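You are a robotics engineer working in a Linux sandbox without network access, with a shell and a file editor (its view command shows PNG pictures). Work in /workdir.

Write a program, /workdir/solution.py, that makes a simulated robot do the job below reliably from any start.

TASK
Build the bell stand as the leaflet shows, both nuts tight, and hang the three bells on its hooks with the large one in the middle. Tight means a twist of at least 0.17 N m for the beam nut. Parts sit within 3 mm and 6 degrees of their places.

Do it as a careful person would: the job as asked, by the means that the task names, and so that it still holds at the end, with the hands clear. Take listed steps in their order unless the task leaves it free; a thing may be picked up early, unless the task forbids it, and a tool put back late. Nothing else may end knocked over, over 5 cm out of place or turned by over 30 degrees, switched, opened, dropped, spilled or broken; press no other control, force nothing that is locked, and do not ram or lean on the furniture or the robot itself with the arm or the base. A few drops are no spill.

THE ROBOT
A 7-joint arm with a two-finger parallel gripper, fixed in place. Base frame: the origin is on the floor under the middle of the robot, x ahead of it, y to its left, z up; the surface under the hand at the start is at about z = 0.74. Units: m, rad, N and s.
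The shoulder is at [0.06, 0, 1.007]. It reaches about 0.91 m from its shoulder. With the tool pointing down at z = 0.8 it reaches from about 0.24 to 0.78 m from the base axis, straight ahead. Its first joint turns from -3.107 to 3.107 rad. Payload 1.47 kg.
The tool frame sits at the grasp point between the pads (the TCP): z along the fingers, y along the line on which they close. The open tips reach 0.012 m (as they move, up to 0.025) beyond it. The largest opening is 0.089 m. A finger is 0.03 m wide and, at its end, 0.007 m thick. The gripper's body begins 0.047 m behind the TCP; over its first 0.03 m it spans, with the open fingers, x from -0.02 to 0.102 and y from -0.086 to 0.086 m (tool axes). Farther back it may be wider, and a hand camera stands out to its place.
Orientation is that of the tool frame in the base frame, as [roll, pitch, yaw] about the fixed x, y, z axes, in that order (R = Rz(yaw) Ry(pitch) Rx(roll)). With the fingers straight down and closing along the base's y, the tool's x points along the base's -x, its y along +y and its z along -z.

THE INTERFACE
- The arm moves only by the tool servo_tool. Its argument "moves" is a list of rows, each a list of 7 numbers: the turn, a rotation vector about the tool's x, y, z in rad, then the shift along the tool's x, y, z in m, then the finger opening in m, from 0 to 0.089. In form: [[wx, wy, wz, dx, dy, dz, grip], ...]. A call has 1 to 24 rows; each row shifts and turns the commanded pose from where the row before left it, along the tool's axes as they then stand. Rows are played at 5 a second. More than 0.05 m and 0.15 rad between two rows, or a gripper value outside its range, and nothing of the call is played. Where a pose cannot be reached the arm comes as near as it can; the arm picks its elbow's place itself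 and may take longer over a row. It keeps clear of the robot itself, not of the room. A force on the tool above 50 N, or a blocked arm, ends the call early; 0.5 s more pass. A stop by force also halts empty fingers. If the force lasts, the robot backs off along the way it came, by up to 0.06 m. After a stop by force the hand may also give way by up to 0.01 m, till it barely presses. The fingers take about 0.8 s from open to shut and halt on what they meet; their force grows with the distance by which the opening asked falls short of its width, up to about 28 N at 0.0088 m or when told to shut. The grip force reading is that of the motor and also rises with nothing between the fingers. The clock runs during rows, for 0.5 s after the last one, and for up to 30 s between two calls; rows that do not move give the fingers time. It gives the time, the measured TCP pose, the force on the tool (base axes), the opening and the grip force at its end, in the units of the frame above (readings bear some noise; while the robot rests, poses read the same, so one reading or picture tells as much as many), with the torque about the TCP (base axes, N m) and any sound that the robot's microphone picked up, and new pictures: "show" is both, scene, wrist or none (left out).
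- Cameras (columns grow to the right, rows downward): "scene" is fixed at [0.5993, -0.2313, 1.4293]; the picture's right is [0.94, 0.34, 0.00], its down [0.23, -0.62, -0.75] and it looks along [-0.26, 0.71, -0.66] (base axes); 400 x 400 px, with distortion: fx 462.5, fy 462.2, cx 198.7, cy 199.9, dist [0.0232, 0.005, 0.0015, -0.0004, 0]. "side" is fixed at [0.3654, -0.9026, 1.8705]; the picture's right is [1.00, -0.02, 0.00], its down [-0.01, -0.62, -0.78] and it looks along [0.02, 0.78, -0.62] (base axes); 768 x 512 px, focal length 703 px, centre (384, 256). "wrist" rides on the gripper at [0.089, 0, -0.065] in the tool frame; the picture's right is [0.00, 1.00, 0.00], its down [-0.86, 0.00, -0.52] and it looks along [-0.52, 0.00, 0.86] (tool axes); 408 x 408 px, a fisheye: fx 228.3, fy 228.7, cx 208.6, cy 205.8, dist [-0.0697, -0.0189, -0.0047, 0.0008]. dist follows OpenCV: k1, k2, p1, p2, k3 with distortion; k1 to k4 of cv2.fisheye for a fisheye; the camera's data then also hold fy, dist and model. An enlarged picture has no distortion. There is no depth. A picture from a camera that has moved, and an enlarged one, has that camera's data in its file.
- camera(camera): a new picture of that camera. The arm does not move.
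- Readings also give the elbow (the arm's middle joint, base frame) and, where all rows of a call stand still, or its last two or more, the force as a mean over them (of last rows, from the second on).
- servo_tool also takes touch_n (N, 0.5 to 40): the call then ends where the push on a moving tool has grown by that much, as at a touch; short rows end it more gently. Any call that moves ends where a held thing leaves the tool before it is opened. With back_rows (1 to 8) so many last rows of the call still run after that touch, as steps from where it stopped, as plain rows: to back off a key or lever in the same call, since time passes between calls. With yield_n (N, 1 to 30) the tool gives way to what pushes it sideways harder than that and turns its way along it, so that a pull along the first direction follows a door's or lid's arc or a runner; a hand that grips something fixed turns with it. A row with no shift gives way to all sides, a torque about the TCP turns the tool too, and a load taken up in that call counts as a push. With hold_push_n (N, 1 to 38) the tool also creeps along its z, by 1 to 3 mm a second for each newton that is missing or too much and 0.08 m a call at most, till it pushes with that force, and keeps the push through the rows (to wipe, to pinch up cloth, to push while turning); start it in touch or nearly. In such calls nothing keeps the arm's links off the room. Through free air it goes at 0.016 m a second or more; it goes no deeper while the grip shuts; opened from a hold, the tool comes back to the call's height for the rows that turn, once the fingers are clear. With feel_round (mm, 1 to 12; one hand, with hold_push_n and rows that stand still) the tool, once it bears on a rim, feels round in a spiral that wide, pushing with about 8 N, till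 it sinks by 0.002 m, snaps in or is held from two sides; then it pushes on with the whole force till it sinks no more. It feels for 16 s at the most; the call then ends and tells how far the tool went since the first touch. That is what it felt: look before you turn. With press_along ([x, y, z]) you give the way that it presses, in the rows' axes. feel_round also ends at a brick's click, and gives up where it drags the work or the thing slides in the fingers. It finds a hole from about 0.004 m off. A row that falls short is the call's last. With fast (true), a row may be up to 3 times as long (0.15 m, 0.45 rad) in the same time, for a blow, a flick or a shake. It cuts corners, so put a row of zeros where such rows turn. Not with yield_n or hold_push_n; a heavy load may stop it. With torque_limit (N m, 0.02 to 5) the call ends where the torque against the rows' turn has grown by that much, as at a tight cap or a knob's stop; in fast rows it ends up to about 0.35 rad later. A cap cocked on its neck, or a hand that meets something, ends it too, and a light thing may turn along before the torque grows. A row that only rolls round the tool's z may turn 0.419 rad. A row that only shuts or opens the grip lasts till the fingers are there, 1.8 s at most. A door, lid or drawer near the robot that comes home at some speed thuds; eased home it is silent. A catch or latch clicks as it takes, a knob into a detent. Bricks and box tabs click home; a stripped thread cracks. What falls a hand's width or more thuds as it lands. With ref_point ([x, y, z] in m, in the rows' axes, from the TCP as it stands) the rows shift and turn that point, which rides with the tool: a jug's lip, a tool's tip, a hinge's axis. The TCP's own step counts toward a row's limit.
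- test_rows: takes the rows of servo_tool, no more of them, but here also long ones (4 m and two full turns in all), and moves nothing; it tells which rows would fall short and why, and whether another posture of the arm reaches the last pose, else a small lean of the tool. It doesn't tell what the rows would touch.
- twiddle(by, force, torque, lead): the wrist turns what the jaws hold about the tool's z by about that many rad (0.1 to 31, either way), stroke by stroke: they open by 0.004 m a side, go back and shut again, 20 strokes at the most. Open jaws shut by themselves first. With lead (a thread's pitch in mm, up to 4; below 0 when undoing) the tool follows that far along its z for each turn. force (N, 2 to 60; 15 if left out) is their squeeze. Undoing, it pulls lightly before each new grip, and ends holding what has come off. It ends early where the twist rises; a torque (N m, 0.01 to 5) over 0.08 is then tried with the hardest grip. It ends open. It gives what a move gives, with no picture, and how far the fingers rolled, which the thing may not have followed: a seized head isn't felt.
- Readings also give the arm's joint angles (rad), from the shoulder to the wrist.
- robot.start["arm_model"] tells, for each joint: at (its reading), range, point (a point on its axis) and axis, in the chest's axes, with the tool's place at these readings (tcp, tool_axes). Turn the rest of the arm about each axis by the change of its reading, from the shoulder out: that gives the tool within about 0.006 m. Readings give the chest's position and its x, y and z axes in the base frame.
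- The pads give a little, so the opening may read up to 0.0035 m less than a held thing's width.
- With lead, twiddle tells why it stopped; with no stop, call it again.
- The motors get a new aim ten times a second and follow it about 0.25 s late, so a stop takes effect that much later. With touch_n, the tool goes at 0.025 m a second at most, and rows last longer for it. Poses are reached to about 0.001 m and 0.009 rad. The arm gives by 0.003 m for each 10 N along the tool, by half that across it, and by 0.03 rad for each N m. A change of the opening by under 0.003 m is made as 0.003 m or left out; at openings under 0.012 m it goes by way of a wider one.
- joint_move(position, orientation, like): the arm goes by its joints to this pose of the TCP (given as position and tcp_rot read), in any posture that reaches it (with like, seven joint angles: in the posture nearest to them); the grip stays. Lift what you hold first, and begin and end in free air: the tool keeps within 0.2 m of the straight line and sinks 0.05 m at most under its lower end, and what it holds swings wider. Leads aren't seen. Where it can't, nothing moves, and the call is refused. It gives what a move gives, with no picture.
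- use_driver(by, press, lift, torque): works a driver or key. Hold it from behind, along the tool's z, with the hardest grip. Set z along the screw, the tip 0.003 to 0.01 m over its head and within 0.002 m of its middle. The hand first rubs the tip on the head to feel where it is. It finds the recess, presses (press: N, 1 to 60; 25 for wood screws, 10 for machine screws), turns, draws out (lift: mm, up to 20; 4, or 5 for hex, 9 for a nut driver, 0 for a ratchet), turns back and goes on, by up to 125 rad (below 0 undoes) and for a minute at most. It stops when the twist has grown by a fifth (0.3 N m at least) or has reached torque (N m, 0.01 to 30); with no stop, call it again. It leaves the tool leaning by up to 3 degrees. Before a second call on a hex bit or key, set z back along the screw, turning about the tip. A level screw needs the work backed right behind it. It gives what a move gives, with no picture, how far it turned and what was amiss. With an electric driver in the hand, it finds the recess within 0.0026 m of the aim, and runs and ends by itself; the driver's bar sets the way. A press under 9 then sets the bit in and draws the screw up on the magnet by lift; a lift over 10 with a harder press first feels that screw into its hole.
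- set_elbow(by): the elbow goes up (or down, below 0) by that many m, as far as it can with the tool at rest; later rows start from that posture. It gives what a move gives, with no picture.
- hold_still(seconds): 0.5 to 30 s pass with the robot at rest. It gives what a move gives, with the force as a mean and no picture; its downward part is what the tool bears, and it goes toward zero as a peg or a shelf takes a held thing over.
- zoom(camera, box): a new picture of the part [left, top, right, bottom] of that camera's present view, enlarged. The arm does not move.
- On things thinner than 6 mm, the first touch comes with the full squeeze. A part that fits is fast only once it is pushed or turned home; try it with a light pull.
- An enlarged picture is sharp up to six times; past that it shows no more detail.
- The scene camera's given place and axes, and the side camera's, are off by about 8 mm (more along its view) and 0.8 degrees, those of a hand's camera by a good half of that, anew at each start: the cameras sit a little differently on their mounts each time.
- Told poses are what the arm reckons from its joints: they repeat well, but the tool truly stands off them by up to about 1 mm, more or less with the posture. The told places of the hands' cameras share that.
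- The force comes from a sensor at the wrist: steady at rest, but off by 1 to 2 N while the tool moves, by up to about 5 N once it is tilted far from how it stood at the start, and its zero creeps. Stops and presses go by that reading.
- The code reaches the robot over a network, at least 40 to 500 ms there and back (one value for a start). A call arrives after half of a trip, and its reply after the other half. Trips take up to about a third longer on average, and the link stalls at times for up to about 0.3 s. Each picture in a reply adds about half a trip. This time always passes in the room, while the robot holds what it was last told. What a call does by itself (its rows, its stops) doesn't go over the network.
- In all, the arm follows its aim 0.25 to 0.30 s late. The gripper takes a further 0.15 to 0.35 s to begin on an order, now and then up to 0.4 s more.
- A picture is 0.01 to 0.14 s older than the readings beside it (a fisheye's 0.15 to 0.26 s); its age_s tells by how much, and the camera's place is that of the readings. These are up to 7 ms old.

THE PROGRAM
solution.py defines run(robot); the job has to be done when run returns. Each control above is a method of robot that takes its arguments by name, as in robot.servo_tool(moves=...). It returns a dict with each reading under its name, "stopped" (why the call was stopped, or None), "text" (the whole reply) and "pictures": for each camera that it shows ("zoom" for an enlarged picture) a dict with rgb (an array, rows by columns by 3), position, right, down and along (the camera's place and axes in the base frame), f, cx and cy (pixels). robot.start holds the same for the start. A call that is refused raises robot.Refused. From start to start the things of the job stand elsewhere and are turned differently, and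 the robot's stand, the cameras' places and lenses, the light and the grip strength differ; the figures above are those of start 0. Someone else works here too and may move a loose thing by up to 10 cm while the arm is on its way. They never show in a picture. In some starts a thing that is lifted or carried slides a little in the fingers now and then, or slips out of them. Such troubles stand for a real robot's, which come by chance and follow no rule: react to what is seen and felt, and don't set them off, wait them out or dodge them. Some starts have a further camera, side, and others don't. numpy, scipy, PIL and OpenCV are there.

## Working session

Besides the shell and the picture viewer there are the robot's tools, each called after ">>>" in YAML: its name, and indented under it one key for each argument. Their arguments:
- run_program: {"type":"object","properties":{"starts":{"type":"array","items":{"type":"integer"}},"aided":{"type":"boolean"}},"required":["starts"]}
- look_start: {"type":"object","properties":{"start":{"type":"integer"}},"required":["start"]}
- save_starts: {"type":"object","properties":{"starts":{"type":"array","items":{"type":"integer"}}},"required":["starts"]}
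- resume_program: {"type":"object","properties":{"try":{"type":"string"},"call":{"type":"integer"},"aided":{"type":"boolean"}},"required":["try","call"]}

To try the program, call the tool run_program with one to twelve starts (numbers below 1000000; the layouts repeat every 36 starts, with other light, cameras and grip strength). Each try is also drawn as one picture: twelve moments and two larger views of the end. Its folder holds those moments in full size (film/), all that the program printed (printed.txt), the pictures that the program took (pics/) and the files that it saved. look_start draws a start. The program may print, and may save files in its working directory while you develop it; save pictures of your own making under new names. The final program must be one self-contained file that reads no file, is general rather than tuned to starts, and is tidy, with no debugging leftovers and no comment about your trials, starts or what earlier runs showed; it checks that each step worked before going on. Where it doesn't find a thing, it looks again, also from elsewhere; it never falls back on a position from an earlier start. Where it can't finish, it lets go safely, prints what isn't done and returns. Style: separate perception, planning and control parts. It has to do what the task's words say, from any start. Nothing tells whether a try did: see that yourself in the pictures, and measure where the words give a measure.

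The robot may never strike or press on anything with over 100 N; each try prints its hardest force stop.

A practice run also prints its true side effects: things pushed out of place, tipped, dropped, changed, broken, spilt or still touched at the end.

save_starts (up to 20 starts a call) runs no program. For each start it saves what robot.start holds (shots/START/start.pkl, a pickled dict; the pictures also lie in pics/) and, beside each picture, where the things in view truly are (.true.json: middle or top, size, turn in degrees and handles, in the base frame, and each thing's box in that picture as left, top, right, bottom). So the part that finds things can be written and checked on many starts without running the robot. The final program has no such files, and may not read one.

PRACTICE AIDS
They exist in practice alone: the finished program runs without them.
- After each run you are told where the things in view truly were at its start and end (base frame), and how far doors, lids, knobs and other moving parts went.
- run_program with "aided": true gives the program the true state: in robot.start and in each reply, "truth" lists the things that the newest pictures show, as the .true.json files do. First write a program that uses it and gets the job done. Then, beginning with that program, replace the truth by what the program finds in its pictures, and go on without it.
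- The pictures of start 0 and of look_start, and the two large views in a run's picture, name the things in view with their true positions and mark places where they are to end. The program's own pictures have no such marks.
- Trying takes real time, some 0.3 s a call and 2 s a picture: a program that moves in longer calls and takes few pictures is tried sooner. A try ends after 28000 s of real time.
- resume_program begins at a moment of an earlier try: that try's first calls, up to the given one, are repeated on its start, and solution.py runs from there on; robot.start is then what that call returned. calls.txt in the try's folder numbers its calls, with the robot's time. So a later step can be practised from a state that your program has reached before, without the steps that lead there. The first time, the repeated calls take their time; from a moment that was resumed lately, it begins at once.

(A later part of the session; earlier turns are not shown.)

```bash
cd /workdir && cat src/30_perception.py
```

```text
# ======================================================================================
# Perception
# ======================================================================================

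WIDE_FOCAL, WIDE_SIZE, WIDE_CENTRE = 228.0, (640, 480), np.array([320.0, 280.0])

Match = namedtuple("Match", "view points pixels normals weights offsets backed")
Prior = namedtuple("Prior", "pose sigmas axes pivot")


def picture_pose(picture):
    axes = np.column_stack([picture["right"], picture["down"], picture["along"]])
    return frame(Rotation.from_matrix(axes).as_matrix(), picture["position"])


class HandCamera:
    """The fisheye on the hand: its told mount and what calibration adds to that."""

    def __init__(self, start):
        self.lens = start["pictures"]["wrist"]
        axes = Rotation.from_matrix(np.array(start["arm_model"]["tool_axes"]).T).as_matrix()
        self.told_mount = inverse(frame(axes, start["position"])) @ picture_pose(self.lens)
        self.error = np.zeros(7)  # shift, turn and relative focal length
        self.tint = None
        grid = np.stack(np.meshgrid(*map(np.arange, WIDE_SIZE)), -1)
        self.wide_map = self.raw_pixels((grid - WIDE_CENTRE) / WIDE_FOCAL).astype(np.float32)
        size = np.array(self.lens["rgb"].shape[1::-1])
        self.wide_valid = (((self.wide_map > 2) & (self.wide_map < size - 3)).all(-1)
                           & (np.linalg.norm(self.wide_map - size / 2, axis=-1) < 0.51 * size[0]))

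    @property
    def mount(self):
        return self.told_mount @ shift(self.error[:3]) @ spin(self.error[3:6])

    def raw_pixels(self, slopes):
        """Where lines of sight (x / z, y / z) fall in the fisheye's own picture."""
        lens = self.lens
        radius = np.linalg.norm(slopes, axis=-1, keepdims=True) + 1e-9
        theta = np.arctan(radius)
        bent = theta * (1 + sum(k * theta ** (2 * i + 2) for i, k in enumerate(lens["dist"])))
        return slopes / radius * bent * (lens["f"], lens["fy"]) + (lens["cx"] - .5, lens["cy"] - .5)

    def zoom_box(self, tool, points):
        """The box of the fisheye's picture that holds the points, or None if they are outside."""
        local = apply(inverse(tool @ self.mount), points)
        local = local[local[:, 2] > 0.45 * np.linalg.norm(local, axis=1)]
        if not len(local):
            return None
        pixels = self.raw_pixels(local[:, :2] / local[:, 2:])
        middle, half = (pixels.min(0) + pixels.max(0)) / 2, np.ptp(pixels, axis=0) / 2
        half = np.maximum(half + 4, 28)
        size = self.lens["rgb"].shape[1::-1]
        low, high = np.clip(middle - half, 8, size), np.clip(middle + half, 0, np.array(size) - 8)
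        return [int(v) for v in (*low, *high)] if (high - low > 15).all() else None


class View:
    """One picture of the hand camera, without distortion, with a map of how brassy it is."""

    def __init__(self, picture, camera, opening):
        self.camera, self.opening = camera, opening
        self.tool = picture_pose(picture) @ inverse(camera.told_mount)
        rgb = np.asarray(picture["rgb"], np.float32)
        if picture.get("model") == "fisheye":
            rgb = cv2.remap(rgb, camera.wide_map, None, cv2.INTER_LINEAR)
            self.told_focal, self.centre, valid = WIDE_FOCAL, WIDE_CENTRE, camera.wide_valid
        else:
            rgb = cv2.GaussianBlur(rgb, (0, 0), 0.8)
            self.told_focal = picture["f"]
            self.centre = np.array([picture["cx"], picture["cy"]]) - 0.5
            valid = np.ones(rgb.shape[:2], bool)
        self.size, self.valid = np.array(rgb.shape[1::-1]), valid
        self.free = valid & ~self.cover(self.behind_hand, 3 * MM)
        light = rgb.mean(2)
        usable = self.free if self.free.mean() > 0.05 else valid
        self.light = light / max(np.percentile(light[usable], 30), 10)
        yellow = (rgb[..., 1] - rgb[..., 2]) / (rgb[..., 1] + rgb[..., 2] + 20)
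        self.tint = np.median(yellow[usable & (self.light < 1.1)])
        self.yellow = yellow - (self.tint if camera.tint is None else camera.tint)
        brass = np.maximum(np.clip((self.yellow - 0.03) / 0.08, 0, 1),
                           0.8 * np.clip((self.light - 1.8) / 0.6, 0, 1))
        self.image = np.dstack([rgb, brass]).astype(np.float32)

    @property
    def pose(self):
        return self.tool @ self.camera.mount

    @property
    def focal(self):
        return self.told_focal * (1 + self.camera.error[6])

    def project(self, points):
        """Pixels and depths of points."""
        local = apply(inverse(self.pose), points)
        depth = local[..., 2]
        return self.focal * local[..., :2] / np.maximum(depth, 5 * MM)[..., None] + self.centre, depth

    def rays(self, pixels):
        slopes = (np.asarray(pixels) - self.centre) / self.focal
        return np.concatenate([slopes, np.ones_like(slopes[..., :1])], -1) @ self.pose[:3, :3].T

    def hit(self, pixel, height):
        """Where a pixel's line of sight meets a level plane, 3 m away at most."""
        eye, ray = self.pose[:3, 3], self.rays(pixel)
        return eye + ray * min((height - eye[2]) / min(ray[2], -1e-3), 3)

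    def sample(self, image, pixels, outside=0):
        """An image's values at the nearest pixels."""
        cells = np.round(pixels).astype(int)
        inside = ((cells >= 0) & (cells < self.size)).all(-1)
        cells = np.clip(cells, 0, self.size - 1)
        return np.where(inside, image[cells[..., 1], cells[..., 0]], outside)

    def behind_hand(self, points, margin=0.0):
        """Whether the fingers or the palm hide each point."""
        eye = self.camera.mount[:3, 3]
        way = apply(inverse(self.tool), points) - eye
        way[np.abs(way) < 1e-9] = 1e-9
        boxes = hand_boxes(self.opening)[:-2] + margin * np.array([[-1], [1]])
        crossing = (boxes - eye) / way[:, None, None]
        enter, leave = crossing.min(2).max(2), crossing.max(2).min(2)
        return ((enter < leave) & (enter < 1) & (leave > 0)).any(1)

    def cover(self, hides, *args):
        """The mask of the pixels where hides(points) holds for points far away."""
        grid = np.stack(np.meshgrid(*(np.arange(2, n + 2, 5) for n in self.size)), -1)
        hidden = hides(self.pose[:3, 3] + 2 * self.rays(grid.reshape(-1, 2)), *args)
        hidden = hidden.reshape(grid.shape[:2]).astype(np.float32)
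        return cv2.resize(hidden, tuple(int(n) for n in self.size)) > 0.2


def paint(canvas, pixels, spans, values=None):
    """Fill the convex pieces of a projected shape."""
    fixed = np.round(np.clip(pixels, -4000, 4000) * 16).astype(np.int32)
    for k, (a, b) in enumerate(spans):
        value = 1 if values is None else float(values[k])
        cv2.fillConvexPoly(canvas, cv2.convexHull(fixed[a:b]), value, shift=4)
    return canvas


class Scenery:
    """What else shows in a view: the depth of other parts, the hand and the leaflet."""

    def __init__(self, view, parts, leaflet=None):
        self.view, self.leaflet = view, leaflet
        self.depth = np.full(view.size[::-1], 9.0, np.float32)
        for part in parts:
            pixels, depth = view.project(apply(part.pose, part.shape.vertices))
            if depth.min() < 0.02 or (pixels.max(0) < 0).any() or (pixels.min(0) > view.size).any():
                continue
            pieces = sorted(((depth[a:b].mean(), (a, b)) for a, b in part.shape.spans), reverse=True)
            depths, spans = zip(*pieces)
            self.depth = np.minimum(self.depth, paint(np.full_like(self.depth, 9), pixels, spans, depths))
        self.depth = cv2.erode(self.depth, np.ones((5, 5)))

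    def test(self, points):
        """For each point, whether it is in sight, and whether it has brass behind it."""
        view = self.view
        pixels, depth = view.project(points)
        other = view.sample(self.depth, pixels, 9)
        seen = view.sample(view.valid, pixels, False) & (depth > 0.02) & (other > depth + 0.02)
        seen &= ((pixels > 3) & (pixels < view.size - 4)).all(1) & ~view.behind_hand(points, 0.7 * MM)
        if self.leaflet is not None:
            seen &= ~self.leaflet.hides(view.pose[:3, 3], points)
        return seen, other < 8


def outline(view, shape, pose):
    """Points on a shape's outline in a view: in its own frame, as pixels, and their normals."""
    pixels, depth = view.project(apply(pose, shape.vertices))
    low = np.maximum(pixels.min(0), 0) - 4
    extent = np.minimum(pixels.max(0), view.size) + 4 - low
    if (extent < 9).any() or depth.min() < 0.01:
        return np.zeros((0, 3)), np.zeros((0, 2)), np.zeros((0, 2))
    mask = paint(np.zeros((2 * extent[::-1] + 1).astype(int), np.uint8), 2 * (pixels - low), shape.spans)
    spacing = np.clip(extent.max() / 70, 1.5, 4)
    starts, ends, shares = [], [], []
    for a, b in shape.spans:
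        hull = a + cv2.convexHull(pixels[a:b].astype(np.float32), returnPoints=False)[:, 0]
        after = np.roll(hull, -1)
        lengths = np.linalg.norm(pixels[after] - pixels[hull], axis=1)
        run = np.concatenate([[0], np.cumsum(lengths)])
        at = np.arange(spacing / 2, run[-1], spacing)
        k = np.searchsorted(run, at) - 1
        starts.append(hull[k])
        ends.append(after[k])
        shares.append((at - run[k]) / lengths[k])
    i, j, share = map(np.concatenate, (starts, ends, shares))
    along = pixels[j] - pixels[i]
    spots = pixels[i] + share[:, None] * along
    normals = along[:, ::-1] * (1, -1) / np.linalg.norm(along, axis=1, keepdims=True)
    keep = ((spots > 0) & (spots < view.size - 1)).all(1)
    for out in (0.9, 2.5):
        cells = np.clip(np.round(2 * (spots + out * normals - low)), 0, np.array(mask.shape[::-1]) - 1)
        keep &= mask[cells[:, 1].astype(int), cells[:, 0].astype(int)] == 0
    share = share * depth[i] / (share * depth[i] + (1 - share) * depth[j])
    points = shape.vertices[i] + share[:, None] * (shape.vertices[j] - shape.vertices[i])
    return points[keep], spots[keep], normals[keep]


def match_edges(scenery, shape, pose, reach):
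    """Look for the brass edge within reach pixels of each visible outline point."""
    view = scenery.view
    points, pixels, normals = outline(view, shape, pose)
    seen, backed = scenery.test(apply(pose, points))
    points, pixels, normals, backed = points[seen], pixels[seen], normals[seen], backed[seen]
    if not len(points):
        return Match(view, points, pixels, normals, np.zeros(0), np.zeros(0), backed)
    steps = np.arange(-np.ceil(reach) - 3, np.ceil(reach) + 3.01, 0.5)
    probes = (pixels[:, None] + steps[:, None] * normals[:, None]).astype(np.float32)
    values = cv2.remap(view.image, probes, None, cv2.INTER_LINEAR, borderMode=cv2.BORDER_REPLICATE)
    change = values[:, 8:-4, :3] - values[:, 4:-8, :3]
    contrast = np.sqrt((change ** 2).mean(2) + 4 * (change[..., 1] - change[..., 2]) ** 2)
    leaving = np.clip(values[:, :-12, 3] - values[:, 12:, 3], 0, 1)
    leaving[backed] = np.maximum(leaving[backed], 0.3)
    peak = np.zeros(contrast.shape, bool)
    peak[:, 1:-1] = (contrast[:, 1:-1] >= contrast[:, :-2]) & (contrast[:, 1:-1] > contrast[:, 2:])
    strength = peak * contrast / (contrast + 15) * (0.05 + leaving)
    steps = steps[6:-6]
    best = (strength * np.exp(-0.5 * (steps / (0.7 * reach)) ** 2)).argmax(1).clip(1, len(steps) - 2)
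    rows = np.arange(len(best))
    before, at, after = (contrast[rows, best + k] for k in (-1, 0, 1))
    bend = np.minimum(before - 2 * at + after, -1e-6)
    offsets = steps[best] + 0.5 * np.clip(0.5 * (before - after) / bend, -1, 1)
    return Match(view, points, pixels + offsets[:, None] * normals, normals,
                 strength[rows, best], offsets, backed)


def displaced(prior, change):
    """The prior's pose, shifted and turned about its pivot along its axes."""
    return shift(prior.axes @ change[:3]) @ spin(prior.axes @ change[3:], prior.pivot) @ prior.pose


def resting_prior(shape, pose, slide=15 * MM, height=0.5 * MM):
    """A part on a level surface slides and turns freely; one on its side also rolls."""
    centre = apply(pose, shape.centre)
    if pose[2, 2] > 0.9:
        return Prior(pose, np.array([slide, slide, height, 0.002, 0.002, 0.3]), np.eye(3), centre)
    along = unit(pose[:3, 2] * (1, 1, 0))
    axes = np.column_stack([along, np.cross(Z, along), Z])
    return Prior(pose, np.array([slide, slide, height + 0.5 * MM, 0.2, 0.04, 0.3]), axes, centre)


def held_prior(pose, tool, slide=5 * MM, swing=0.15):
    """A held part stays between the pads, but can slide along them and swing about the grip."""
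    return Prior(pose, np.array([slide, 0.4 * MM, slide, 0.02, swing, 0.03]), tool[:3, :3],
                 apply(tool, 0.01 * Z))


def fit_pose(sceneries, shape, prior, search):
    """Fit a shape's outline to the edges in some views, from up to search metres off.

    Returns the pose and the last edge matches.
    """
    change, pose = np.zeros(6), prior.pose
    scales = [s.view.focal / max(s.view.project(apply(pose, shape.centre))[1], 0.05) for s in sceneries]
    for stage in (1, 0.7, 0.5, 0.3, 0.2, 0.1, 0, 0):
        reaches = [np.clip(stage * search * scale, 3, 45) for scale in scales]
        matches = [match_edges(s, shape, pose, reach) for s, reach in zip(sceneries, reaches)]
        for _ in range(3):
            normal, pull = np.diag(prior.sigmas ** -2.0), change * prior.sigmas ** -2.0
            for match, reach in zip(matches, reaches):
                view, points = match.view, apply(pose, match.points)
                pixels, depth = view.project(points)
                miss = ((pixels - match.pixels) * match.normals).sum(1)
                slope = np.column_stack([view.focal * match.normals,
                                         -((pixels - view.centre) * match.normals).sum(1)])
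                slope = slope / depth[:, None] @ view.pose[:3, :3].T
                lever = points - prior.pivot - prior.axes @ change[:3]
                jacobian = np.hstack([slope @ prior.axes, np.cross(lever, slope) @ prior.axes])
                spread = reach / 3
                weights = 0.3 * match.weights / (spread ** 2 + miss ** 2)
                normal += jacobian.T @ (jacobian * weights[:, None])
                pull += jacobian.T @ (weights * miss)
            change = change - np.linalg.solve(normal, pull)
            pose = displaced(prior, change)
    return pose, matches


def support(matches):
    """The share of an outline that has an edge where it should, and how many points tell so."""
    agree = total = 0.0
    for match in matches:
        trust = np.where(match.backed, 0.3, 1.0)
        tolerance = max(1.3, match.view.focal / 500)
        agree += trust @ ((np.abs(match.offsets) < tolerance) & (match.weights > 0.08))
        total += trust.sum()
    return agree / max(total, 1.0), total


def brass_share(scenery, shape, pose):
    """How much of a shape is in sight, and how much of that looks like brass."""
    points = apply(pose, shape.points)
    seen = scenery.test(points)[0]
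    if not seen.any():
        return 0.0, 0.0
    view = scenery.view
    brass = cv2.dilate(view.image[..., 3], np.ones((3, 3)))
    return seen.mean(), (view.sample(brass, view.project(points[seen])[0]) > 0.35).mean()


def open_ground(scenery):
    """The mask of the pixels that show neither the hand, the leaflet nor a known part."""
    view = scenery.view
    ground = view.free & (scenery.depth > 8)
    if scenery.leaflet is not None:
        ground &= ~view.cover(lambda points: scenery.leaflet.hides(view.pose[:3, 3], points))
    return ground


def brass_patches(scenery, table):
    """Brass on the dark table that no known part explains, as (point, radius), largest first."""
    view = scenery.view
    ground = open_ground(scenery) & (cv2.erode(scenery.depth, np.ones((5, 5))) > 8)
    yellow = cv2.morphologyEx(((view.yellow > 0.085) & ground).astype(np.uint8),
                              cv2.MORPH_CLOSE, np.ones((5, 5)))
    count, labels, stats, centres = cv2.connectedComponentsWithStats(yellow)
    patches = []
    for k in range(1, count):
        point = view.hit(centres[k], table + 0.02)
        metres = view.project(point)[1] / view.focal
        area = stats[k, cv2.CC_STAT_AREA] * metres ** 2
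        if area < 150 * MM ** 2 or np.linalg.norm(point[:2]) > 1.05 or metres > 2.3 * MM:
            continue
        patch = (labels == k).astype(np.uint8)
        rim = (cv2.dilate(patch, np.ones((9, 9))) > cv2.dilate(patch, np.ones((5, 5)))) & ground
        if rim.any() and (view.light[rim] < 1.6).mean() > 0.5:
            radius = np.linalg.norm(np.argwhere(patch)[:, ::-1] - centres[k], axis=1).max() * metres
            if radius < 0.25 and view.light[patch > 0].max() > 1.8:
                patches.append((area, point, radius))
    return [patch[1:] for patch in sorted(patches, key=lambda patch: -patch[0])]


def guess_poses(scenery, point, kinds, table, each=3):
    """For each kind, the resting poses whose silhouettes best cover the brass round a point."""
    view = scenery.view
    pixel, depth = view.project(point)
    scale = min(1.0, depth / view.focal / (0.9 * MM))
    ground = open_ground(scenery).astype(np.float32)
    brass = view.image[..., 3] * ground * np.where(view.yellow > 0.03, 1, view.light > 2.6)
    ground, brass = (cv2.resize(image.astype(np.float32), None, fx=scale, fy=scale,
                                interpolation=cv2.INTER_AREA) for image in (ground, brass))
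    count, labels = cv2.connectedComponents((cv2.dilate(brass, np.ones((3, 3))) > 0.5).astype(np.uint8))
    if count < 2:
        return []
    cells = np.argwhere(labels)
    nearness = np.exp(-((cells[:, ::-1] - pixel * scale) ** 2).sum(1) / (2 * 15 ** 2))
    brass = brass * (labels == np.bincount(labels[labels > 0], nearness + 1e-9).argmax())
    area, pad = brass.sum(), 40
    ground, brass = (np.pad(image, pad) for image in (ground, brass))
    guesses = []
    for kind in kinds:
        shape, scored = SHAPES[kind], []
        for rest in shape.rests:
            height = apply(rest, shape.points.mean(0))
            middle = view.hit(pixel, table + height[2])
            pose = shift(middle - height) @ rest
            pixels = view.project(apply(pose, shape.vertices))[0] * scale
            low = pixels.min(0) - 1
            size = (pixels.max(0) + 2 - low).astype(int)[::-1]
            if (size >= brass.shape).any():
                continue
            mask = paint(np.zeros(size, np.float32), pixels - low, shape.spans)
            if not 0.15 * area < mask.sum() < 2.5 * area:
                continue
            covered, visible = (cv2.matchTemplate(image, mask, cv2.TM_CCORR) for image in (brass, ground))
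            overlap = covered / (area + 2 * (visible - covered) + 0.3 * (mask.sum() - visible))
            _, score, _, corner = cv2.minMaxLoc(overlap)
            moved = view.hit(pixel + (np.array(corner) - pad - low) / scale, middle[2])
            scored.append((score, shift(moved - middle) @ pose))
        chosen = []
        for score, pose in sorted(scored, key=lambda entry: -entry[0]):
            if len(chosen) < each and all(np.linalg.norm(turn_between(pose, other)) > 28 * DEG
                                          for _, _, other in chosen):
                chosen.append((score, kind, pose))
        guesses += chosen
    return sorted(guesses, key=lambda guess: -guess[0])


def identify(scenery, point, kinds, table, height_error):
    """The part that best explains the brass round a point, or None."""
    guesses = guess_poses(scenery, point, kinds, table)
    best, best_merit = None, 0.0
    for overlap, kind, pose in guesses[:8]:
        if overlap < 0.55 * guesses[0][0]:
            break
        shape = SHAPES[kind]
        prior = resting_prior(shape, pose, height=height_error)
        pose, matches = fit_pose([scenery], shape, prior, 4 * MM)
        agreement, count = support(matches)
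        visible, brassy = brass_share(scenery, shape, pose)
        merit = agreement ** 2 * overlap
        if agreement > 0.6 and count > 25 and visible > 0.55 and brassy > 0.85 and merit > best_merit:
            best, best_merit = Part(kind, pose), merit
    return best


def calibrate(camera, sightings, table):
    """Fit the camera's mount, the table's height and the parts' poses to all sightings.

    A sighting is (part, edge match). Returns the table's height; the rest is set in place.
    """
    parts = list(dict.fromkeys(part for part, _ in sightings))
    priors = [resting_prior(part.shape, shift((table - lowest(part)) * Z) @ part.pose, 0.03, 0.3 * MM)
              for part in parts]
    sigmas = np.concatenate([[8 * MM] * 3, [0.01] * 3, [0.003], [2 * MM]] + [p.sigmas for p in priors])

    def settle(scaled):
        values = scaled * sigmas
        camera.error = values[:7]
        for part, prior, change in zip(parts, priors, values[8:].reshape(-1, 6)):
            part.pose = shift(values[7] * Z) @ displaced(prior, change)
        return table + values[7]

    def misses(scaled):
        settle(scaled)
        rows = [scaled]
        for part, match in sightings:
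            pixels, depth = match.view.project(apply(part.pose, match.points))
            miss = ((pixels - match.pixels) * match.normals).sum(1) * depth / match.view.focal
            weights = match.weights / (1 + match.offsets ** 2)
            rows.append(miss / (0.15 * MM) * np.sqrt(6 * weights / max(weights.sum(), 20)))
        return np.concatenate(rows)

    return settle(least_squares(misses, np.zeros(len(sigmas)), method="lm").x)


def lowest(part):
    """The height at which a part rests."""
    return part.pose[2, 3] if part.upright else apply(part.pose, part.shape.vertices)[:, 2].min()


def find_leaflet(views, table):
    """The leaflet's pose, from its bright front edge on the dark table, or None."""
    cell, half = 4 * MM, 275
    axis = (np.arange(2 * half + 1) - half) * cell
    ground = np.dstack([*np.meshgrid(axis, axis), np.full((len(axis),) * 2, table)])
    total, seen = np.zeros(ground.shape[:2], np.float32), np.zeros(ground.shape[:2], np.float32)
    for view in views:
        pixels, depth = view.project(ground)
        weight = view.sample(view.free, pixels, False) * (depth > 0.1) / np.maximum(
            np.linalg.norm(ground - view.pose[:3, 3], axis=-1), 0.1) ** 6
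        total += weight * np.clip(view.sample(view.light, pixels) - 1.4, 0, 1)
        seen += weight
    white = np.where(seen > 0, total / np.maximum(seen, 1e-6), 0.5).astype(np.float32)
    width = int(round(LEAFLET_WIDTH / cell))
    end = width // 2
    best = (0.35, None)
    for bearing in np.arange(-180, 180, 1.0):
        turning = cv2.getRotationMatrix2D((half, half), bearing, 1)
        turned = cv2.warpAffine(white, turning, white.shape, borderValue=0.5)[:, half:]
        strip, spot = cv2.blur(turned, (3, width - 4)), cv2.blur(turned, (3, 5))
        behind, corner = np.roll(strip, -2, 1), np.roll(spot, -3, 1)
        edges = [behind - np.roll(strip, 2, 1)]
        edges += [np.roll(corner, side * (end - 3), 0) - np.roll(corner, side * (end + 3), 0)
                  for side in (-1, 1)]
        _, score, _, (x, y) = cv2.minMaxLoc(0.6 * np.minimum.reduce(edges) + 0.4 * edges[0])
        if score > best[0]:
            best = (score, spin(bearing * DEG * Z) @ shift([x * cell, (y - half) * cell, table]))
    return best[1]
```

```bash
cd /workdir && cat tools/load.py tools/summ.py tmp/kin0.py tmp/lib1.py tmp/t.py solution.py; python3 tools/summ.py | cut -c1-420 | head -30
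```

```text
import glob, pickle, sys, os, time, json
for f in sorted(glob.glob('/workdir/src/[1-8]*.py')): exec(compile(open(f).read(),f,'exec'))
np.set_printoptions(suppress=True,linewidth=200,precision=4)
def overlay(view,parts,colour=(0,255,0),im=None):
    if im is None: im=view.image[...,2::-1].clip(0,255).astype(np.uint8).copy()
    for p in parts:
        for u in outline(view,p.shape,p.pose)[1]: im[int(u[1]+.5),int(u[0]+.5)]=colour
    return im
def sheet(ims,cols,path='/workdir/tmp/a.png',size=None):
    if size: ims=[cv2.resize(i,(size,int(size*i.shape[0]/i.shape[1])),interpolation=cv2.INTER_AREA) for i in ims]
    h=max(i.shape[0] for i in ims); w=max(i.shape[1] for i in ims)
    ims=[np.pad(i,((0,h-i.shape[0]),(0,w-i.shape[1]),(0,0))) for i in ims]; ims+=[ims[0]*0]*(-len(ims)%cols)
    cv2.imwrite(path,np.vstack([np.hstack(ims[i:i+cols]) for i in range(0,len(ims),cols)]))
import pickle, json, glob, sys, numpy as np, os
for s in sorted(int(d) for d in os.listdir('shots')):
    st=pickle.load(open(f'shots/{s}/start.pkl','rb'))
    things={}
    for f in glob.glob(f'shots/{s}/pics/*.true.json'):
        for t in json.load(open(f))['things']:
            things[(t['name'],tuple(t['centre']))]=t
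    print('START',s,'pos',st['position'],st['tcp_rot'],list(st['pictures']),'sh',st['arm_model']['point'][0],st['chest position'],'scene',st['pictures']['scene']['position'], st['pictures']['scene']['rgb'].shape, st['pictures']['scene']['f'], st['pictures']['wrist']['rgb'].shape, st['pictures']['wrist']['f'], st['pictures']['wrist'].get('model'))
    print('   '+'; '.join(f"{t['name'].split()[-1] if 'bell' not in t['name'].split()[-1] else t['name'][:1]+'bell'} {t['centre'][0]:.2f},{t['centre'][1]:.2f},{t['centre'][2]:.3f} y{t['yaw']:.0f} t{t['tilt']}" for k,t in sorted(things.items())))
class Arm:
    def __init__(s, start):
        m=start['arm_model']; C=np.array(start['chest position'])
        s.at=np.array(m['at']); s.lo,s.hi=np.array(m['range']).T
        s.pt=np.array(m['point'])+C; s.ax=np.array(m['axis']); s.ax/=np.linalg.norm(s.ax,axis=1)[:,None]
        s.tcp=np.array(m['tcp'])+C; s.R=Rot.from_matrix(np.array(m['tool_axes']).T).as_matrix()
    def fk(s,q):
        R=np.eye(3); t=np.zeros(3); pts=[];axs=[]
        for i in range(7):
            p=R@s.pt[i]+t; a=R@s.ax[i]; pts.append(p); axs.append(a)
            D=Rot.from_rotvec(a*(q[i]-s.at[i])).as_matrix(); R=D@R; t=D@(t-p)+p
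        return R@s.tcp+t,R@s.R,np.array(pts),np.array(axs)
    def ik(s,p,R):
        q1=np.arctan2(p[1],p[0]-0.06); yaw=np.arctan2(-R[0,1],R[1,1])+np.pi
        q=np.array([q1,0,0,1.8,0,1.3,(q1-yaw+np.pi)%(2*np.pi)-np.pi])
        for it in range(100):
            pp,RR,pts,axs=s.fk(q)
            e=np.r_[p-pp,0.3*Rot.from_matrix(R@RR.T).as_rotvec()]
            J=np.vstack([np.cross(axs,pp-pts).T,0.3*axs.T]); J[:,2]=0
            d=J.T@np.linalg.solve(J@J.T+1e-4*np.eye(6),e); q=np.clip(q+d*min(1,0.3/max(abs(d).max(),1e-9)),s.lo,s.hi)
            if np.linalg.norm(e)<1e-4: return q
        return None
CAM=np.array([0.089,0,-0.065])
def lookat(target,az,pitch,dist,off=np.radians(20)):
    # camera on the side az of the target; line of sight is off from tool z toward -x
    R=down(az,pitch); d=R@np.array([-np.sin(off),0,np.cos(off)])
    return np.array(target)-d*dist-R@CAM,R
def jm(a,arm,p,R):
    q=arm.ik(p,R)
    if q is None: print('no ik',p); return False
    t=a.last['clock']
    try: a.last=a.r.joint_move(position=[float(v) for v in p],orientation=[float(v) for v in Rot.from_matrix(R).as_euler('xyz')],like=[float(v) for v in q])
    except a.r.Refused as e: print('refused',e); return False
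    pp,RR=pose(a.last); print('jm',np.round(p,3),'err',np.round((pp-p)*1e3,1),np.round(np.degrees(Rot.from_matrix(R.T@RR).as_rotvec()),2),'dq',np.round(np.array(a.last['joint angles'])-q,2),'q',np.round(q,2),a.last['stopped'],round(a.last['clock']-t,1),'F',a.last['contact_force']); return True
def zoom_on(a,P,rad,tag):
    pic,_=a.shot('wrist',None,tag+'_full')
    pts=np.array(P)+rad*np.array([[1,0,0],[-1,0,0],[0,1,0],[0,-1,0],[0,0,1],[0,0,-1]])
    u=proj(pic,pts); c=proj(pic,P)[0]; h=max(34,np.abs(u-c).max())
    a.shot('wrist',np.clip([c[0]-h,c[1]-h,c[0]+h,c[1]+h],0,408),tag)
import numpy as np, pickle, time
from scipy.spatial.transform import Rotation as Rot
def pose(r):
    return np.array(r['position']), Rot.from_euler('xyz', r['tcp_rot']).as_matrix()
def down(yaw, pitch=0.0):
    # tool x along azimuth yaw; pitch turns about tool y
    x=np.array([np.cos(yaw),np.sin(yaw),0]); z=np.array([0,0,-1.]); y=np.cross(z,x)
    return np.column_stack([x,y,z])@Rot.from_rotvec([0,pitch,0]).as_matrix()
class A:
    def __init__(s, robot):
        s.r=robot; s.last=robot.start; s.g=0.089; s.log=[]
    def rows(s,p1,R1,g,step=0.04,turn=0.14,via=0):
        p0,R0=pose(s.last)
        w=Rot.from_matrix(R0.T@R1).as_rotvec()
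        n=max(1,int(np.ceil(max(np.linalg.norm(p1-p0)/step,np.linalg.norm(w)/turn))))
        out=[];R=R0
        for i in range(n):
            out.append([*(w/n),*(R.T@(p1-p0)/n),g]); R=R@Rot.from_rotvec(w/n).as_matrix()
        return out
    def move(s,p1,R1=None,g=None,step=0.04,turn=0.14,quiet=False,**k):
        if g is not None: s.g=g
        p1=np.array(p1,float)
        if R1 is None: R1=pose(s.last)[1]
        rows=s.rows(p1,R1,s.g,step,turn)
        for i in range(0,len(rows),24):
            s.last=s.r.servo_tool(moves=[[float(v) for v in r] for r in rows[i:i+24]],**k)
            if s.last['stopped']: break
        p,R=pose(s.last)
        if not quiet: print('move',np.round(p1,4),'err mm',np.round((p-p1)*1e3,1),'deg',np.round(np.degrees(Rot.from_matrix(R1.T@R).as_rotvec()),2),'F',s.last['contact_force'],'T',s.last['torque'],'w',s.last['gripper_width'],s.last['grasp_force'],'q',s.last['joint angles'],s.last['stopped'],'t',s.last['clock'])
        return s.last
    def grip(s,g,n=1):
        s.g=g; s.last=s.r.servo_tool(moves=[[0,0,0,0,0,0,g]]*n); print('grip',g,s.last['text'].replace('\n',' | ')); return s.last
    def shot(s,cam,box=None,tag=''):
        r=s.r.zoom(camera=cam,box=[int(b) for b in box]) if box is not None else s.r.camera(camera=cam)
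        pic=r['pictures']['zoom' if box is not None else cam]
        s.log.append(dict(pic=pic,cam=cam,box=box,tag=tag,tool=pose(s.last),truth=r.get('truth'),q=s.last['joint angles'],w=s.last['gripper_width']))
        return pic,r
    def save(s): pickle.dump(s.log,open('log.pkl','wb'))
def proj(pic,P):
    d=np.atleast_2d(P)-pic['position']; c=np.column_stack([d@pic['right'],d@pic['down'],d@pic['along']])
    if pic.get('model')=='fisheye':
        r=np.hypot(c[:,0],c[:,1]); th=np.arctan2(r,c[:,2]); k=pic['dist']
        t=th*(1+k[0]*th**2+k[1]*th**4+k[2]*th**6+k[3]*th**8)/np.maximum(r,1e-9)
        return np.column_stack([pic['f']*c[:,0]*t+pic['cx'],pic['fy']*c[:,1]*t+pic['cy']])
    return np.column_stack([pic['f']*c[:,0]/c[:,2]+pic['cx'],pic['f']*c[:,1]/c[:,2]+pic['cy']])
class Arm:
    def __init__(s, start):
        m=start['arm_model']; C=np.array(start['chest position'])
        s.at=np.array(m['at']); s.lo,s.hi=np.array(m['range']).T
        s.pt=np.array(m['point'])+C; s.ax=np.array(m['axis']); s.ax/=np.linalg.norm(s.ax,axis=1)[:,None]
        s.tcp=np.array(m['tcp'])+C; s.R=Rot.from_matrix(np.array(m['tool_axes']).T).as_matrix()
    def fk(s,q):
        R=np.eye(3); t=np.zeros(3); pts=[];axs=[]
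        for i in range(7):
            p=R@s.pt[i]+t; a=R@s.ax[i]; pts.append(p); axs.append(a)
            D=Rot.from_rotvec(a*(q[i]-s.at[i])).as_matrix(); R=D@R; t=D@(t-p)+p
        return R@s.tcp+t,R@s.R,np.array(pts),np.array(axs)
    def ik(s,p,R):
        q1=np.arctan2(p[1],p[0]-0.06); yaw=np.arctan2(-R[0,1],R[1,1])+np.pi
        q=np.array([q1,0,0,1.8,0,1.3,(q1-yaw+np.pi)%(2*np.pi)-np.pi])
        for it in range(100):
            pp,RR,pts,axs=s.fk(q)
            e=np.r_[p-pp,0.3*Rot.from_matrix(R@RR.T).as_rotvec()]
            J=np.vstack([np.cross(axs,pp-pts).T,0.3*axs.T]); J[:,2]=0
            d=J.T@np.linalg.solve(J@J.T+1e-4*np.eye(6),e); q=np.clip(q+d*min(1,0.3/max(abs(d).max(),1e-9)),s.lo,s.hi)
            if np.linalg.norm(e)<1e-4: return q
        return None
CAM=np.array([0.089,0,-0.065])
def lookat(target,az,pitch,dist,off=np.radians(20)):
    # camera on the side az of the target; line of sight is off from tool z toward -x
    R=down(az,pitch); d=R@np.array([-np.sin(off),0,np.cos(off)])
    return np.array(target)-d*dist-R@CAM,R
def jm(a,arm,p,R):
    q=arm.ik(p,R)
    if q is None: print('no ik',p); return False
    t=a.last['clock']
    try: a.last=a.r.joint_move(position=[float(v) for v in p],orientation=[float(v) for v in Rot.from_matrix(R).as_euler('xyz')],like=[float(v) for v in q])
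    except a.r.Refused as e: print('refused',e); return False
    pp,RR=pose(a.last); print('jm',np.round(p,3),'err',np.round((pp-p)*1e3,1),np.round(np.degrees(Rot.from_matrix(R.T@RR).as_rotvec()),2),'dq',np.round(np.array(a.last['joint angles'])-q,2),'q',np.round(q,2),a.last['stopped'],round(a.last['clock']-t,1),'F',a.last['contact_force']); return True
def zoom_on(a,P,rad,tag):
    pic,_=a.shot('wrist',None,tag+'_full')
    pts=np.array(P)+rad*np.array([[1,0,0],[-1,0,0],[0,1,0],[0,-1,0],[0,0,1],[0,0,-1]])
    u=proj(pic,pts); c=proj(pic,P)[0]; h=max(34,np.abs(u-c).max())
    a.shot('wrist',np.clip([c[0]-h,c[1]-h,c[0]+h,c[1]+h],0,408),tag)
import time; t=time.time()
exec(open('tools/load.py').read()); print('load',time.time()-t,{k:(len(s.points),len(s.rests)) for k,s in SHAPES.items()})
ims=[]
for s in (1,5,11,12,15):
    st=pickle.load(open(f'shots/{s}/start.pkl','rb')); cam=HandCamera(st); L=pickle.load(open(f'runs/008_start{s}/log.pkl','rb'))
    t=time.time(); views=[View(l['pic'],cam,0.089) for l in L]; t1=time.time()
    T=find_leaflet(views,0.74); tr=[x for l in L for x in l['truth'] if 'leaflet' in x['name']]
    print(s,[round(float(v.tint),3) for v in views],apply(T,[0.0965,0,0]),np.degrees(azimuth(T[:3,0]))-90,tr[0]['centre'] if tr else None,tr[0]['yaw'] if tr else None,round(t1-t,2),round(time.time()-t1,2))
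    for v in views[:3]:
        sc=Scenery(v,[]); t=time.time(); P=brass_patches(sc,0.74); parts=[]
        im=overlay(v,[]); im[~v.free]//=2
        for p,r in P:
            cv2.circle(im,tuple(int(x) for x in v.project(p)[0]),int(r*v.focal/v.project(p)[1])+3,(255,0,255))
        side=[(0,0),(LEAFLET_LEAN,LEAFLET_HEIGHT)]
        c=apply(T,[(0,-.21,0),(0,.21,0),(LEAFLET_LEAN,.21,LEAFLET_HEIGHT),(LEAFLET_LEAN,-.21,LEAFLET_HEIGHT)]); u,d=v.project(c)
        if d.min()>0.05: cv2.polylines(im,[u.astype(np.int32)],True,(0,0,255))
        ims.append(im)
sheet(ims,4,size=480)
import numpy as np, pickle, time
from scipy.spatial.transform import Rotation as Rot
def pose(r):
    return np.array(r['position']), Rot.from_euler('xyz', r['tcp_rot']).as_matrix()
def down(yaw, pitch=0.0):
    # tool x along azimuth yaw; pitch turns about tool y
    x=np.array([np.cos(yaw),np.sin(yaw),0]); z=np.array([0,0,-1.]); y=np.cross(z,x)
    return np.column_stack([x,y,z])@Rot.from_rotvec([0,pitch,0]).as_matrix()
class A:
    def __init__(s, robot):
        s.r=robot; s.last=robot.start; s.g=0.089; s.log=[]
    def rows(s,p1,R1,g,step=0.04,turn=0.14,via=0):
        p0,R0=pose(s.last)
        w=Rot.from_matrix(R0.T@R1).as_rotvec()
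        n=max(1,int(np.ceil(max(np.linalg.norm(p1-p0)/step,np.linalg.norm(w)/turn))))
        out=[];R=R0
        for i in range(n):
            out.append([*(w/n),*(R.T@(p1-p0)/n),g]); R=R@Rot.from_rotvec(w/n).as_matrix()
        return out
    def move(s,p1,R1=None,g=None,step=0.04,turn=0.14,quiet=False,**k):
        if g is not None: s.g=g
        p1=np.array(p1,float)
        if R1 is None: R1=pose(s.last)[1]
        rows=s.rows(p1,R1,s.g,step,turn)
        for i in range(0,len(rows),24):
            s.last=s.r.servo_tool(moves=[[float(v) for v in r] for r in rows[i:i+24]],**k)
            if s.last['stopped']: break
        p,R=pose(s.last)
        if not quiet: print('move',np.round(p1,4),'err mm',np.round((p-p1)*1e3,1),'deg',np.round(np.degrees(Rot.from_matrix(R1.T@R).as_rotvec()),2),'F',s.last['contact_force'],'T',s.last['torque'],'w',s.last['gripper_width'],s.last['grasp_force'],'q',s.last['joint angles'],s.last['stopped'],'t',s.last['clock'])
        return s.last
    def grip(s,g,n=1):
        s.g=g; s.last=s.r.servo_tool(moves=[[0,0,0,0,0,0,g]]*n); print('grip',g,s.last['text'].replace('\n',' | ')); return s.last
    def shot(s,cam,box=None,tag=''):
        r=s.r.zoom(camera=cam,box=[int(b) for b in box]) if box is not None else s.r.camera(camera=cam)
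        pic=r['pictures']['zoom' if box is not None else cam]
        s.log.append(dict(pic=pic,cam=cam,box=box,tag=tag,tool=pose(s.last),truth=r.get('truth'),q=s.last['joint angles'],w=s.last['gripper_width']))
        return pic,r
    def save(s): pickle.dump(s.log,open('log.pkl','wb'))
def proj(pic,P):
    d=np.atleast_2d(P)-pic['position']; c=np.column_stack([d@pic['right'],d@pic['down'],d@pic['along']])
    if pic.get('model')=='fisheye':
        r=np.hypot(c[:,0],c[:,1]); th=np.arctan2(r,c[:,2]); k=pic['dist']
        t=th*(1+k[0]*th**2+k[1]*th**4+k[2]*th**6+k[3]*th**8)/np.maximum(r,1e-9)
        return np.column_stack([pic['f']*c[:,0]*t+pic['cx'],pic['fy']*c[:,1]*t+pic['cy']])
    return np.column_stack([pic['f']*c[:,0]/c[:,2]+pic['cx'],pic['f']*c[:,1]/c[:,2]+pic['cy']])
class Arm:
    def __init__(s, start):
        m=start['arm_model']; C=np.array(start['chest position'])
        s.at=np.array(m['at']); s.lo,s.hi=np.array(m['range']).T
        s.pt=np.array(m['point'])+C; s.ax=np.array(m['axis']); s.ax/=np.linalg.norm(s.ax,axis=1)[:,None]
        s.tcp=np.array(m['tcp'])+C; s.R=Rot.from_matrix(np.array(m['tool_axes']).T).as_matrix()
    def fk(s,q):
        R=np.eye(3); t=np.zeros(3); pts=[];axs=[]
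        for i in range(7):
            p=R@s.pt[i]+t; a=R@s.ax[i]; pts.append(p); axs.append(a)
            D=Rot.from_rotvec(a*(q[i]-s.at[i])).as_matrix(); R=D@R; t=D@(t-p)+p
        return R@s.tcp+t,R@s.R,np.array(pts),np.array(axs)
    def ik(s,p,R):
        q1=np.arctan2(p[1],p[0]-0.06); yaw=np.arctan2(-R[0,1],R[1,1])+np.pi
        q=np.array([q1,0,0,1.8,0,1.3,(q1-yaw+np.pi)%(2*np.pi)-np.pi])
        for it in range(100):
            pp,RR,pts,axs=s.fk(q)
            e=np.r_[p-pp,0.3*Rot.from_matrix(R@RR.T).as_rotvec()]
            J=np.vstack([np.cross(axs,pp-pts).T,0.3*axs.T]); J[:,2]=0
            d=J.T@np.linalg.solve(J@J.T+1e-4*np.eye(6),e); q=np.clip(q+d*min(1,0.3/max(abs(d).max(),1e-9)),s.lo,s.hi)
            if np.linalg.norm(e)<1e-4: return q
        return None
CAM=np.array([0.089,0,-0.065])
def lookat(target,az,pitch,dist,off=np.radians(20)):
    # camera on the side az of the target; line of sight is off from tool z toward -x
    R=down(az,pitch); d=R@np.array([-np.sin(off),0,np.cos(off)])
    return np.array(target)-d*dist-R@CAM,R
def jm(a,arm,p,R):
    q=arm.ik(p,R)
    if q is None: print('no ik',p); return False
    t=a.last['clock']
    try: a.last=a.r.joint_move(position=[float(v) for v in p],orientation=[float(v) for v in Rot.from_matrix(R).as_euler('xyz')],like=[float(v) for v in q])
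    except a.r.Refused as e: print('refused',e); return False
    pp,RR=pose(a.last); print('jm',np.round(p,3),'err',np.round((pp-p)*1e3,1),np.round(np.degrees(Rot.from_matrix(R.T@RR).as_rotvec()),2),'dq',np.round(np.array(a.last['joint angles'])-q,2),'q',np.round(q,2),a.last['stopped'],round(a.last['clock']-t,1),'F',a.last['contact_force']); return True
def zoom_on(a,P,rad,tag):
    pic,_=a.shot('wrist',None,tag+'_full')
    pts=np.array(P)+rad*np.array([[1,0,0],[-1,0,0],[0,1,0],[0,-1,0],[0,0,1],[0,0,-1]])
    u=proj(pic,pts); c=proj(pic,P)[0]; h=max(34,np.abs(u-c).max())
    a.shot('wrist',np.clip([c[0]-h,c[1]-h,c[0]+h,c[1]+h],0,408),tag)
def run(robot):
    a=A(robot); arm=Arm(robot.start); D=np.radians
    p,R=pose(robot.start); a.move([p[0],p[1],1.09],quiet=True)
    for az in (80,50,20,-10):
        R=down(D(az),D(28)); c=np.array([0.06+0.52*np.cos(D(az)),0.52*np.sin(D(az)),1.18])
        import io,contextlib
        with contextlib.redirect_stdout(io.StringIO()): ok=jm(a,arm,c-R@CAM,R)
        if ok: a.shot('wrist',None,'survey')
        else: print('fail',az)
    a.save()
START 0 pos [0.2663, 0.4026, 0.9864] [3.142, 0.0, 3.142] ['scene', 'wrist', 'side'] sh [0.06, 0.0, 0.0] [0.0001, -0.0, 1.0071] scene [ 0.5993 -0.2313  1.4293] (400, 400, 3) 462.5 (408, 408, 3) 228.3 fisheye
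   nut 0.11,0.56,0.752 y-142 t93; nut 0.27,0.43,0.752 y4 t93; base 0.40,0.35,0.813 y-105 t0; leaflet 0.53,0.57,0.873 y-46 t0; pillar 0.26,0.54,0.792 y26 t0; pillar 0.35,0.49,0.792 y158 t0; beam 0.19,0.70,0.762 y8 t0; lbell 0.61,0.21,0.775 y66 t0; sbell 0.52,0.18,0.770 y5 t0; sbell 0.63,0.29,0.770 y-118 t0
START 1 pos [0.2571, 0.3199, 1.0641] [-3.14, 0.0, -3.141] ['scene', 'wrist', 'side'] sh [0.06, 0.0, 0.0] [0.0, -0.0, 1.007] scene [ 0.0781 -0.3219  1.6381] (400, 400, 3) 419.7 (408, 408, 3) 228.3 fisheye
   nut 0.36,0.17,0.752 y141 t93; nut 0.37,0.46,0.752 y-168 t93; base 0.45,0.17,0.813 y86 t0; pillar 0.42,0.56,0.792 y134 t0; pillar 0.69,0.38,0.792 y-6 t0; beam 0.62,0.50,0.762 y163 t0; lbell 0.59,-0.25,0.775 y-84 t0; sbell 0.37,-0.01,0.770 y-167 t0; sbell 0.46,-0.08,0.770 y26 t0
START 2 pos [0.0151, 0.3708, 1.0371] [-3.142, 0.0, 3.142] ['scene', 'wrist', 'side'] sh [0.06, 0.0, 0.0] [0.0001, -0.0001, 1.007] scene [ 0.4169 -0.0643  1.535 ] (400, 400, 3) 376.6 (408, 408, 3) 228.3 fisheye
   nut 0.13,0.63,0.752 y-42 t93; nut 0.14,0.45,0.752 y-167 t93; base 0.32,0.47,0.813 y-28 t0; pillar 0.00,0.59,0.792 y53 t0; pillar 0.08,0.52,0.792 y-12 t0; beam 0.13,0.77,0.762 y63 t0; lbell 0.48,0.31,0.775 y67 t0; sbell 0.22,0.39,0.770 y135 t0; sbell 0.30,0.33,0.770 y32 t0
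START 3 pos [0.0198, 0.4021, 1.0346] [-3.142, 0.0, -3.141] ['scene', 'wrist', 'side'] sh [0.06, 0.0, 0.0] [-0.0, 0.0, 1.0069] scene [ 0.3913 -0.407   1.4088] (400, 400, 3) 374.8 (408, 408, 3) 228.3 fisheye
   nut -0.00,0.55,0.752 y-10 t93; nut 0.05,0.64,0.752 y-177 t93; base 0.24,0.33,0.813 y164 t0; pillar 0.09,0.50,0.792 y-43 t0; pillar 0.28,0.46,0.792 y28 t0; beam 0.22,0.64,0.762 y-140 t0; lbell 0.41,0.37,0.775 y-82 t0; sbell 0.39,0.16,0.770 y142 t0; sbell 0.62,0.14,0.770 y-93 t0
START 4 pos [0.4648, 0.2011, 0.9972] [-3.141, 0.0, 3.142] ['scene', 'wrist', 'side'] sh [0.06, 0.0, 0.0] [0.0001, 0.0, 1.0069] scene [0.0153 0.7223 1.6178] (400, 400, 3) 452.2 (408, 408, 3) 228.3 fisheye
   nut 0.39,0.67,0.752 y-131 t93; nut 0.50,0.39,0.752 y-30 t93; base 0.51,0.20,0.813 y-86 t0; leaflet 0.69,0.18,0.873 y-89 t0; pillar 0.36,0.41,0.792 y93 t0; pillar 0.59,0.51,0.792 y91 t0; beam 0.49,0.57,0.762 y84 t0; lbell 0.51,-0.05,0.775 y-18 t0; sbell 0.39,0.31,0.770 y-58 t0; sbell 0.39,0.15,0.770 y-158 t0
START 5 pos [-0.0136, 0.3683, 1.0166] [-3.141, 0.0, 3.14] ['scene', 'wrist', 'side'] sh [0.06, 0.0, 0.0] [0.0, 0.0001, 1.0071] scene [ 0.3291 -0.1716  1.4948] (400, 400, 3) 390.8 (408, 408, 3) 228.3 fisheye
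   nut 0.03,0.65,0.752 y-112 t93; nut 0.29,0.42,0.752 y114 t93; base 0.34,0.53,0.813 y-40 t0; pillar 0.18,0.60,0.792 y170 t0; pillar 0.21,0.66,0.792 y132 t0; beam 0.12,0.76,0.762 y87 t0; lbell 0.51,0.35,0.775 y-56 t0; sbell 0.33,0.36,0.770 y140 t0; sbell 0.42,0.24,0.770 y32 t0
START 6 pos [0.1191, 0.387, 0.9886] [-3.141, 0.0, 3.141] ['scene', 'wrist', 'side'] sh [0.06, 0.0, 0.0] [0.0001, -0.0, 1.0069] scene [ 0.3988 -0.1421  1.4997] (400, 400, 3) 440.9 (408, 408, 3) 228.3 fisheye
   nut 0.08,0.50,0.752 y-89 t93; nut 0.19,0.71,0.752 y-91 t93; base 0.33,0.47,0.813 y-38 t0; leaflet 0.49,0.55,0.873 y-45 t0; pillar 0.18,0.45,0.792 y149 t0; pillar 0.24,0.60,0.792 y78 t0; beam 0.03,0.67,0.762 y-11 t0; lbell 0.48,0.30,0.775 y88 t0; sbell 0.25,0.36,0.770 y130 t0; sbell 0.43,0.23,0.770 y127 t0
START 7 pos [0.1314, 0.3682, 1.0468] [3.14, 0.002, -3.141] ['scene', 'wrist', 'side'] sh [0.06, 0.0, 0.0] [-0.0001, -0.0, 1.007] scene [ 0.0056 -0.7796  1.5186] (400, 400, 3) 534.5 (408, 408, 3) 228.3 fisheye
   nut 0.34,0.39,0.752 y11 t93; nut 0.44,0.54,0.752 y-155 t93; base 0.48,0.32,0.813 y84 t0; pillar 0.34,0.27,0.792 y-76 t0; pillar 0.35,0.46,0.792 y-157 t0; beam 0.66,0.46,0.762 y-110 t0; lbell 0.40,-0.12,0.775 y35 t0; sbell 0.45,0.03,0.770 y-126 t0; sbell 0.48,-0.06,0.770 y-126 t0
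START 8 pos [0.4294, 0.3045, 0.983] [-3.141, 0.0, -3.141] ['scene', 'wrist', 'side'] sh [0.06, 0.0, 0.0] [-0.0002, -0.0, 1.0069] scene [-0.3929  0.6183  1.4572] (400, 400, 3) 376.4 (408, 408, 3) 228.3 fisheye
   nut 0.24,0.54,0.752 y-158 t93; nut 0.41,0.42,0.752 y-165 t93; base 0.48,0.47,0.813 y-38 t0; leaflet 0.63,0.57,0.873 y-44 t0; pillar 0.15,0.80,0.792 y-44 t0; pillar 0.36,0.66,0.792 y-154 t0; beam 0.13,0.64,0.762 y-42 t0; lbell 0.54,0.26,0.775 y66 t0; sbell 0.49,0.32,0.770 y-54 t0; sbell 0.50,0.18,0.770 y-106 t0
START 9 pos [0.3697, 0.1291, 1.0789] [3.142, 0.0, 3.141] ['scene', 'wrist', 'side'] sh [0.06, 0.0, 0.0] [0.0, 0.0001, 1.0071] scene [ 0.0229 -0.8423  1.6247] (400, 400, 3) 534.5 (408, 408, 3) 228.3 fisheye
   nut 0.39,0.34,0.752 y28 t93; nut 0.49,0.24,0.752 y-21 t93; base 0.43,0.06,0.813 y39 t0; leaflet 0.68,0.03,0.873 y-89 t0; pillar 0.38,0.42,0.792 y66 t0; pillar 0.51,0.30,0.792 y-38 t0; beam 0.63,0.45,0.762 y143 t0; lbell 0.51,-0.10,0.775 y-5 t0; sbell 0.37,-0.22,0.770 y32 t0; sbell 0.49,-0.18,0.770 y-38 t0
START 10 pos [0.4556, 0.0819, 1.0732] [-3.142, 0.0, -3.141] ['scene', 'wrist', 'side'] sh [0.06, 0.0, 0.0] [0.0001, 0.0, 1.0071] scene [0.1029 0.5776 1.5964] (400, 400, 3) 428.5 (408, 408, 3) 228.3 fisheye
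   nut 0.29,-0.10,0.752 y-158 t93; nut 0.50,0.39,0.752 y91 t93; base 0.40,0.16,0.813 y-6 t0; leaflet 0.65,0.00,0.873 y-89 t0; pillar 0.40,0.36,0.792 y-40 t0; pillar 0.49,0.33,0.792 y-170 t0; beam 0.63,0.38,0.762 y116 t0; lbell 0.35,-0.29,0.775 y-162 t0; sbell 0.42,0.01,0.770 y-132 t0; sbell 0.50,0.00,0.770 y35 t0
START 11 pos [0.0625, 0.4281, 1.046] [-3.141, 0.0, 3.142] ['scene', 'wrist', 'side'] sh [0.06, 0.0, 0.0] [0.0, -0.0001, 1.0071] scene [ 0.6487 -0.6146  2.0594] (400, 400, 3) 534.5 (408, 408, 3) 228.3 fisheye
   nut 0.26,0.63,0.752 y4 t93; nut 0.33,0.79,0.752 y-26 t93; base 0.37,0.47,0.813 y-133 t0; pillar 0.14,0.69,0.792 y-172 t0; pillar 0.33,0.60,0.792 y140 t0; beam 0.21,0.79,0.762 y-34 t0; lbell 0.57,0.32,0.775 y95 t0; sbell 0.42,0.35,0.770 y33 t0; sbell 0.51,0.24,0.770 y-151 t0
START 12 pos [0.468, 0.0357, 1.0431] [-3.137, 0.0, -3.136] ['scene', 'wrist', 'side'] sh [0.06, 0.0, 0.0] [0.0001, -0.0, 1.0071] scene [0.1211 0.7044 1.6266] (400, 400, 3) 402.4 (408, 408, 3) 228.3 fisheye
   nut 0.40,0.44,0.752 y-64 t93; nut 0.60,0.30,0.752 y-107 t93; base 0.51,0.19,0.813 y166 t0; leaflet 0.74,0.11,0.873 y-90 t0; pillar 0.38,0.34,0.792 y159 t0; pillar 0.43,0.57,0.792 y125 t0; beam 0.67,0.59,0.762 y-122 t0; lbell 0.47,-0.07,0.775 y-128 t0; sbell 0.51,0.04,0.770 y57 t0; sbell 0.58,-0.06,0.770 y-15 t0
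START 13 pos [0.0834, 0.3648, 1.0385] [-3.141, 0.0, -3.14] ['scene', 'wrist', 'side'] sh [0.06, 0.0, 0.0] [-0.0001, 0.0, 1.007] scene [ 0.4307 -0.1349  1.4407] (400, 400, 3) 424.4 (408, 408, 3) 228.3 fisheye
   nut 0.03,0.72,0.752 y128 t93; nut 0.07,0.62,0.752 y2 t93; base 0.26,0.56,0.813 y127 t0; pillar 0.04,0.54,0.792 y41 t0; pillar 0.13,0.50,0.792 y22 t0; beam 0.12,0.79,0.762 y153 t0; lbell 0.47,0.34,0.775 y154 t0; sbell 0.20,0.44,0.770 y94 t0; sbell 0.25,0.36,0.770 y-90 t0
START 14 pos [0.2504, 0.4255, 1.0171] [-3.142, 0.0, 3.142] ['scene', 'wrist', 'side'] sh [0.06, 0.0, 0.0] [0.0002, -0.0, 1.007] scene [ 0.47   -0.1193  1.5378] (400, 400, 3) 447.2 (408, 408, 3) 228.3 fisheye
   nut 0.03,0.58,0.752 y-132 t93; nut 0.18,0.51,0.752 y-55 t93; base 0.38,0.46,0.813 y-44 t0; leaflet 0.55,0.50,0.873 y-45 t0; pillar -0.02,0.63,0.792 y21 t0; pillar 0.29,0.63,0.792 y-52 t0; beam 0.20,0.65,0.762 y-45 t0; lbell 0.38,0.29,0.775 y164 t0; sbell 0.32,0.34,0.770 y117 t0; sbell 0.47,0.31,0.770 y72 t0
```

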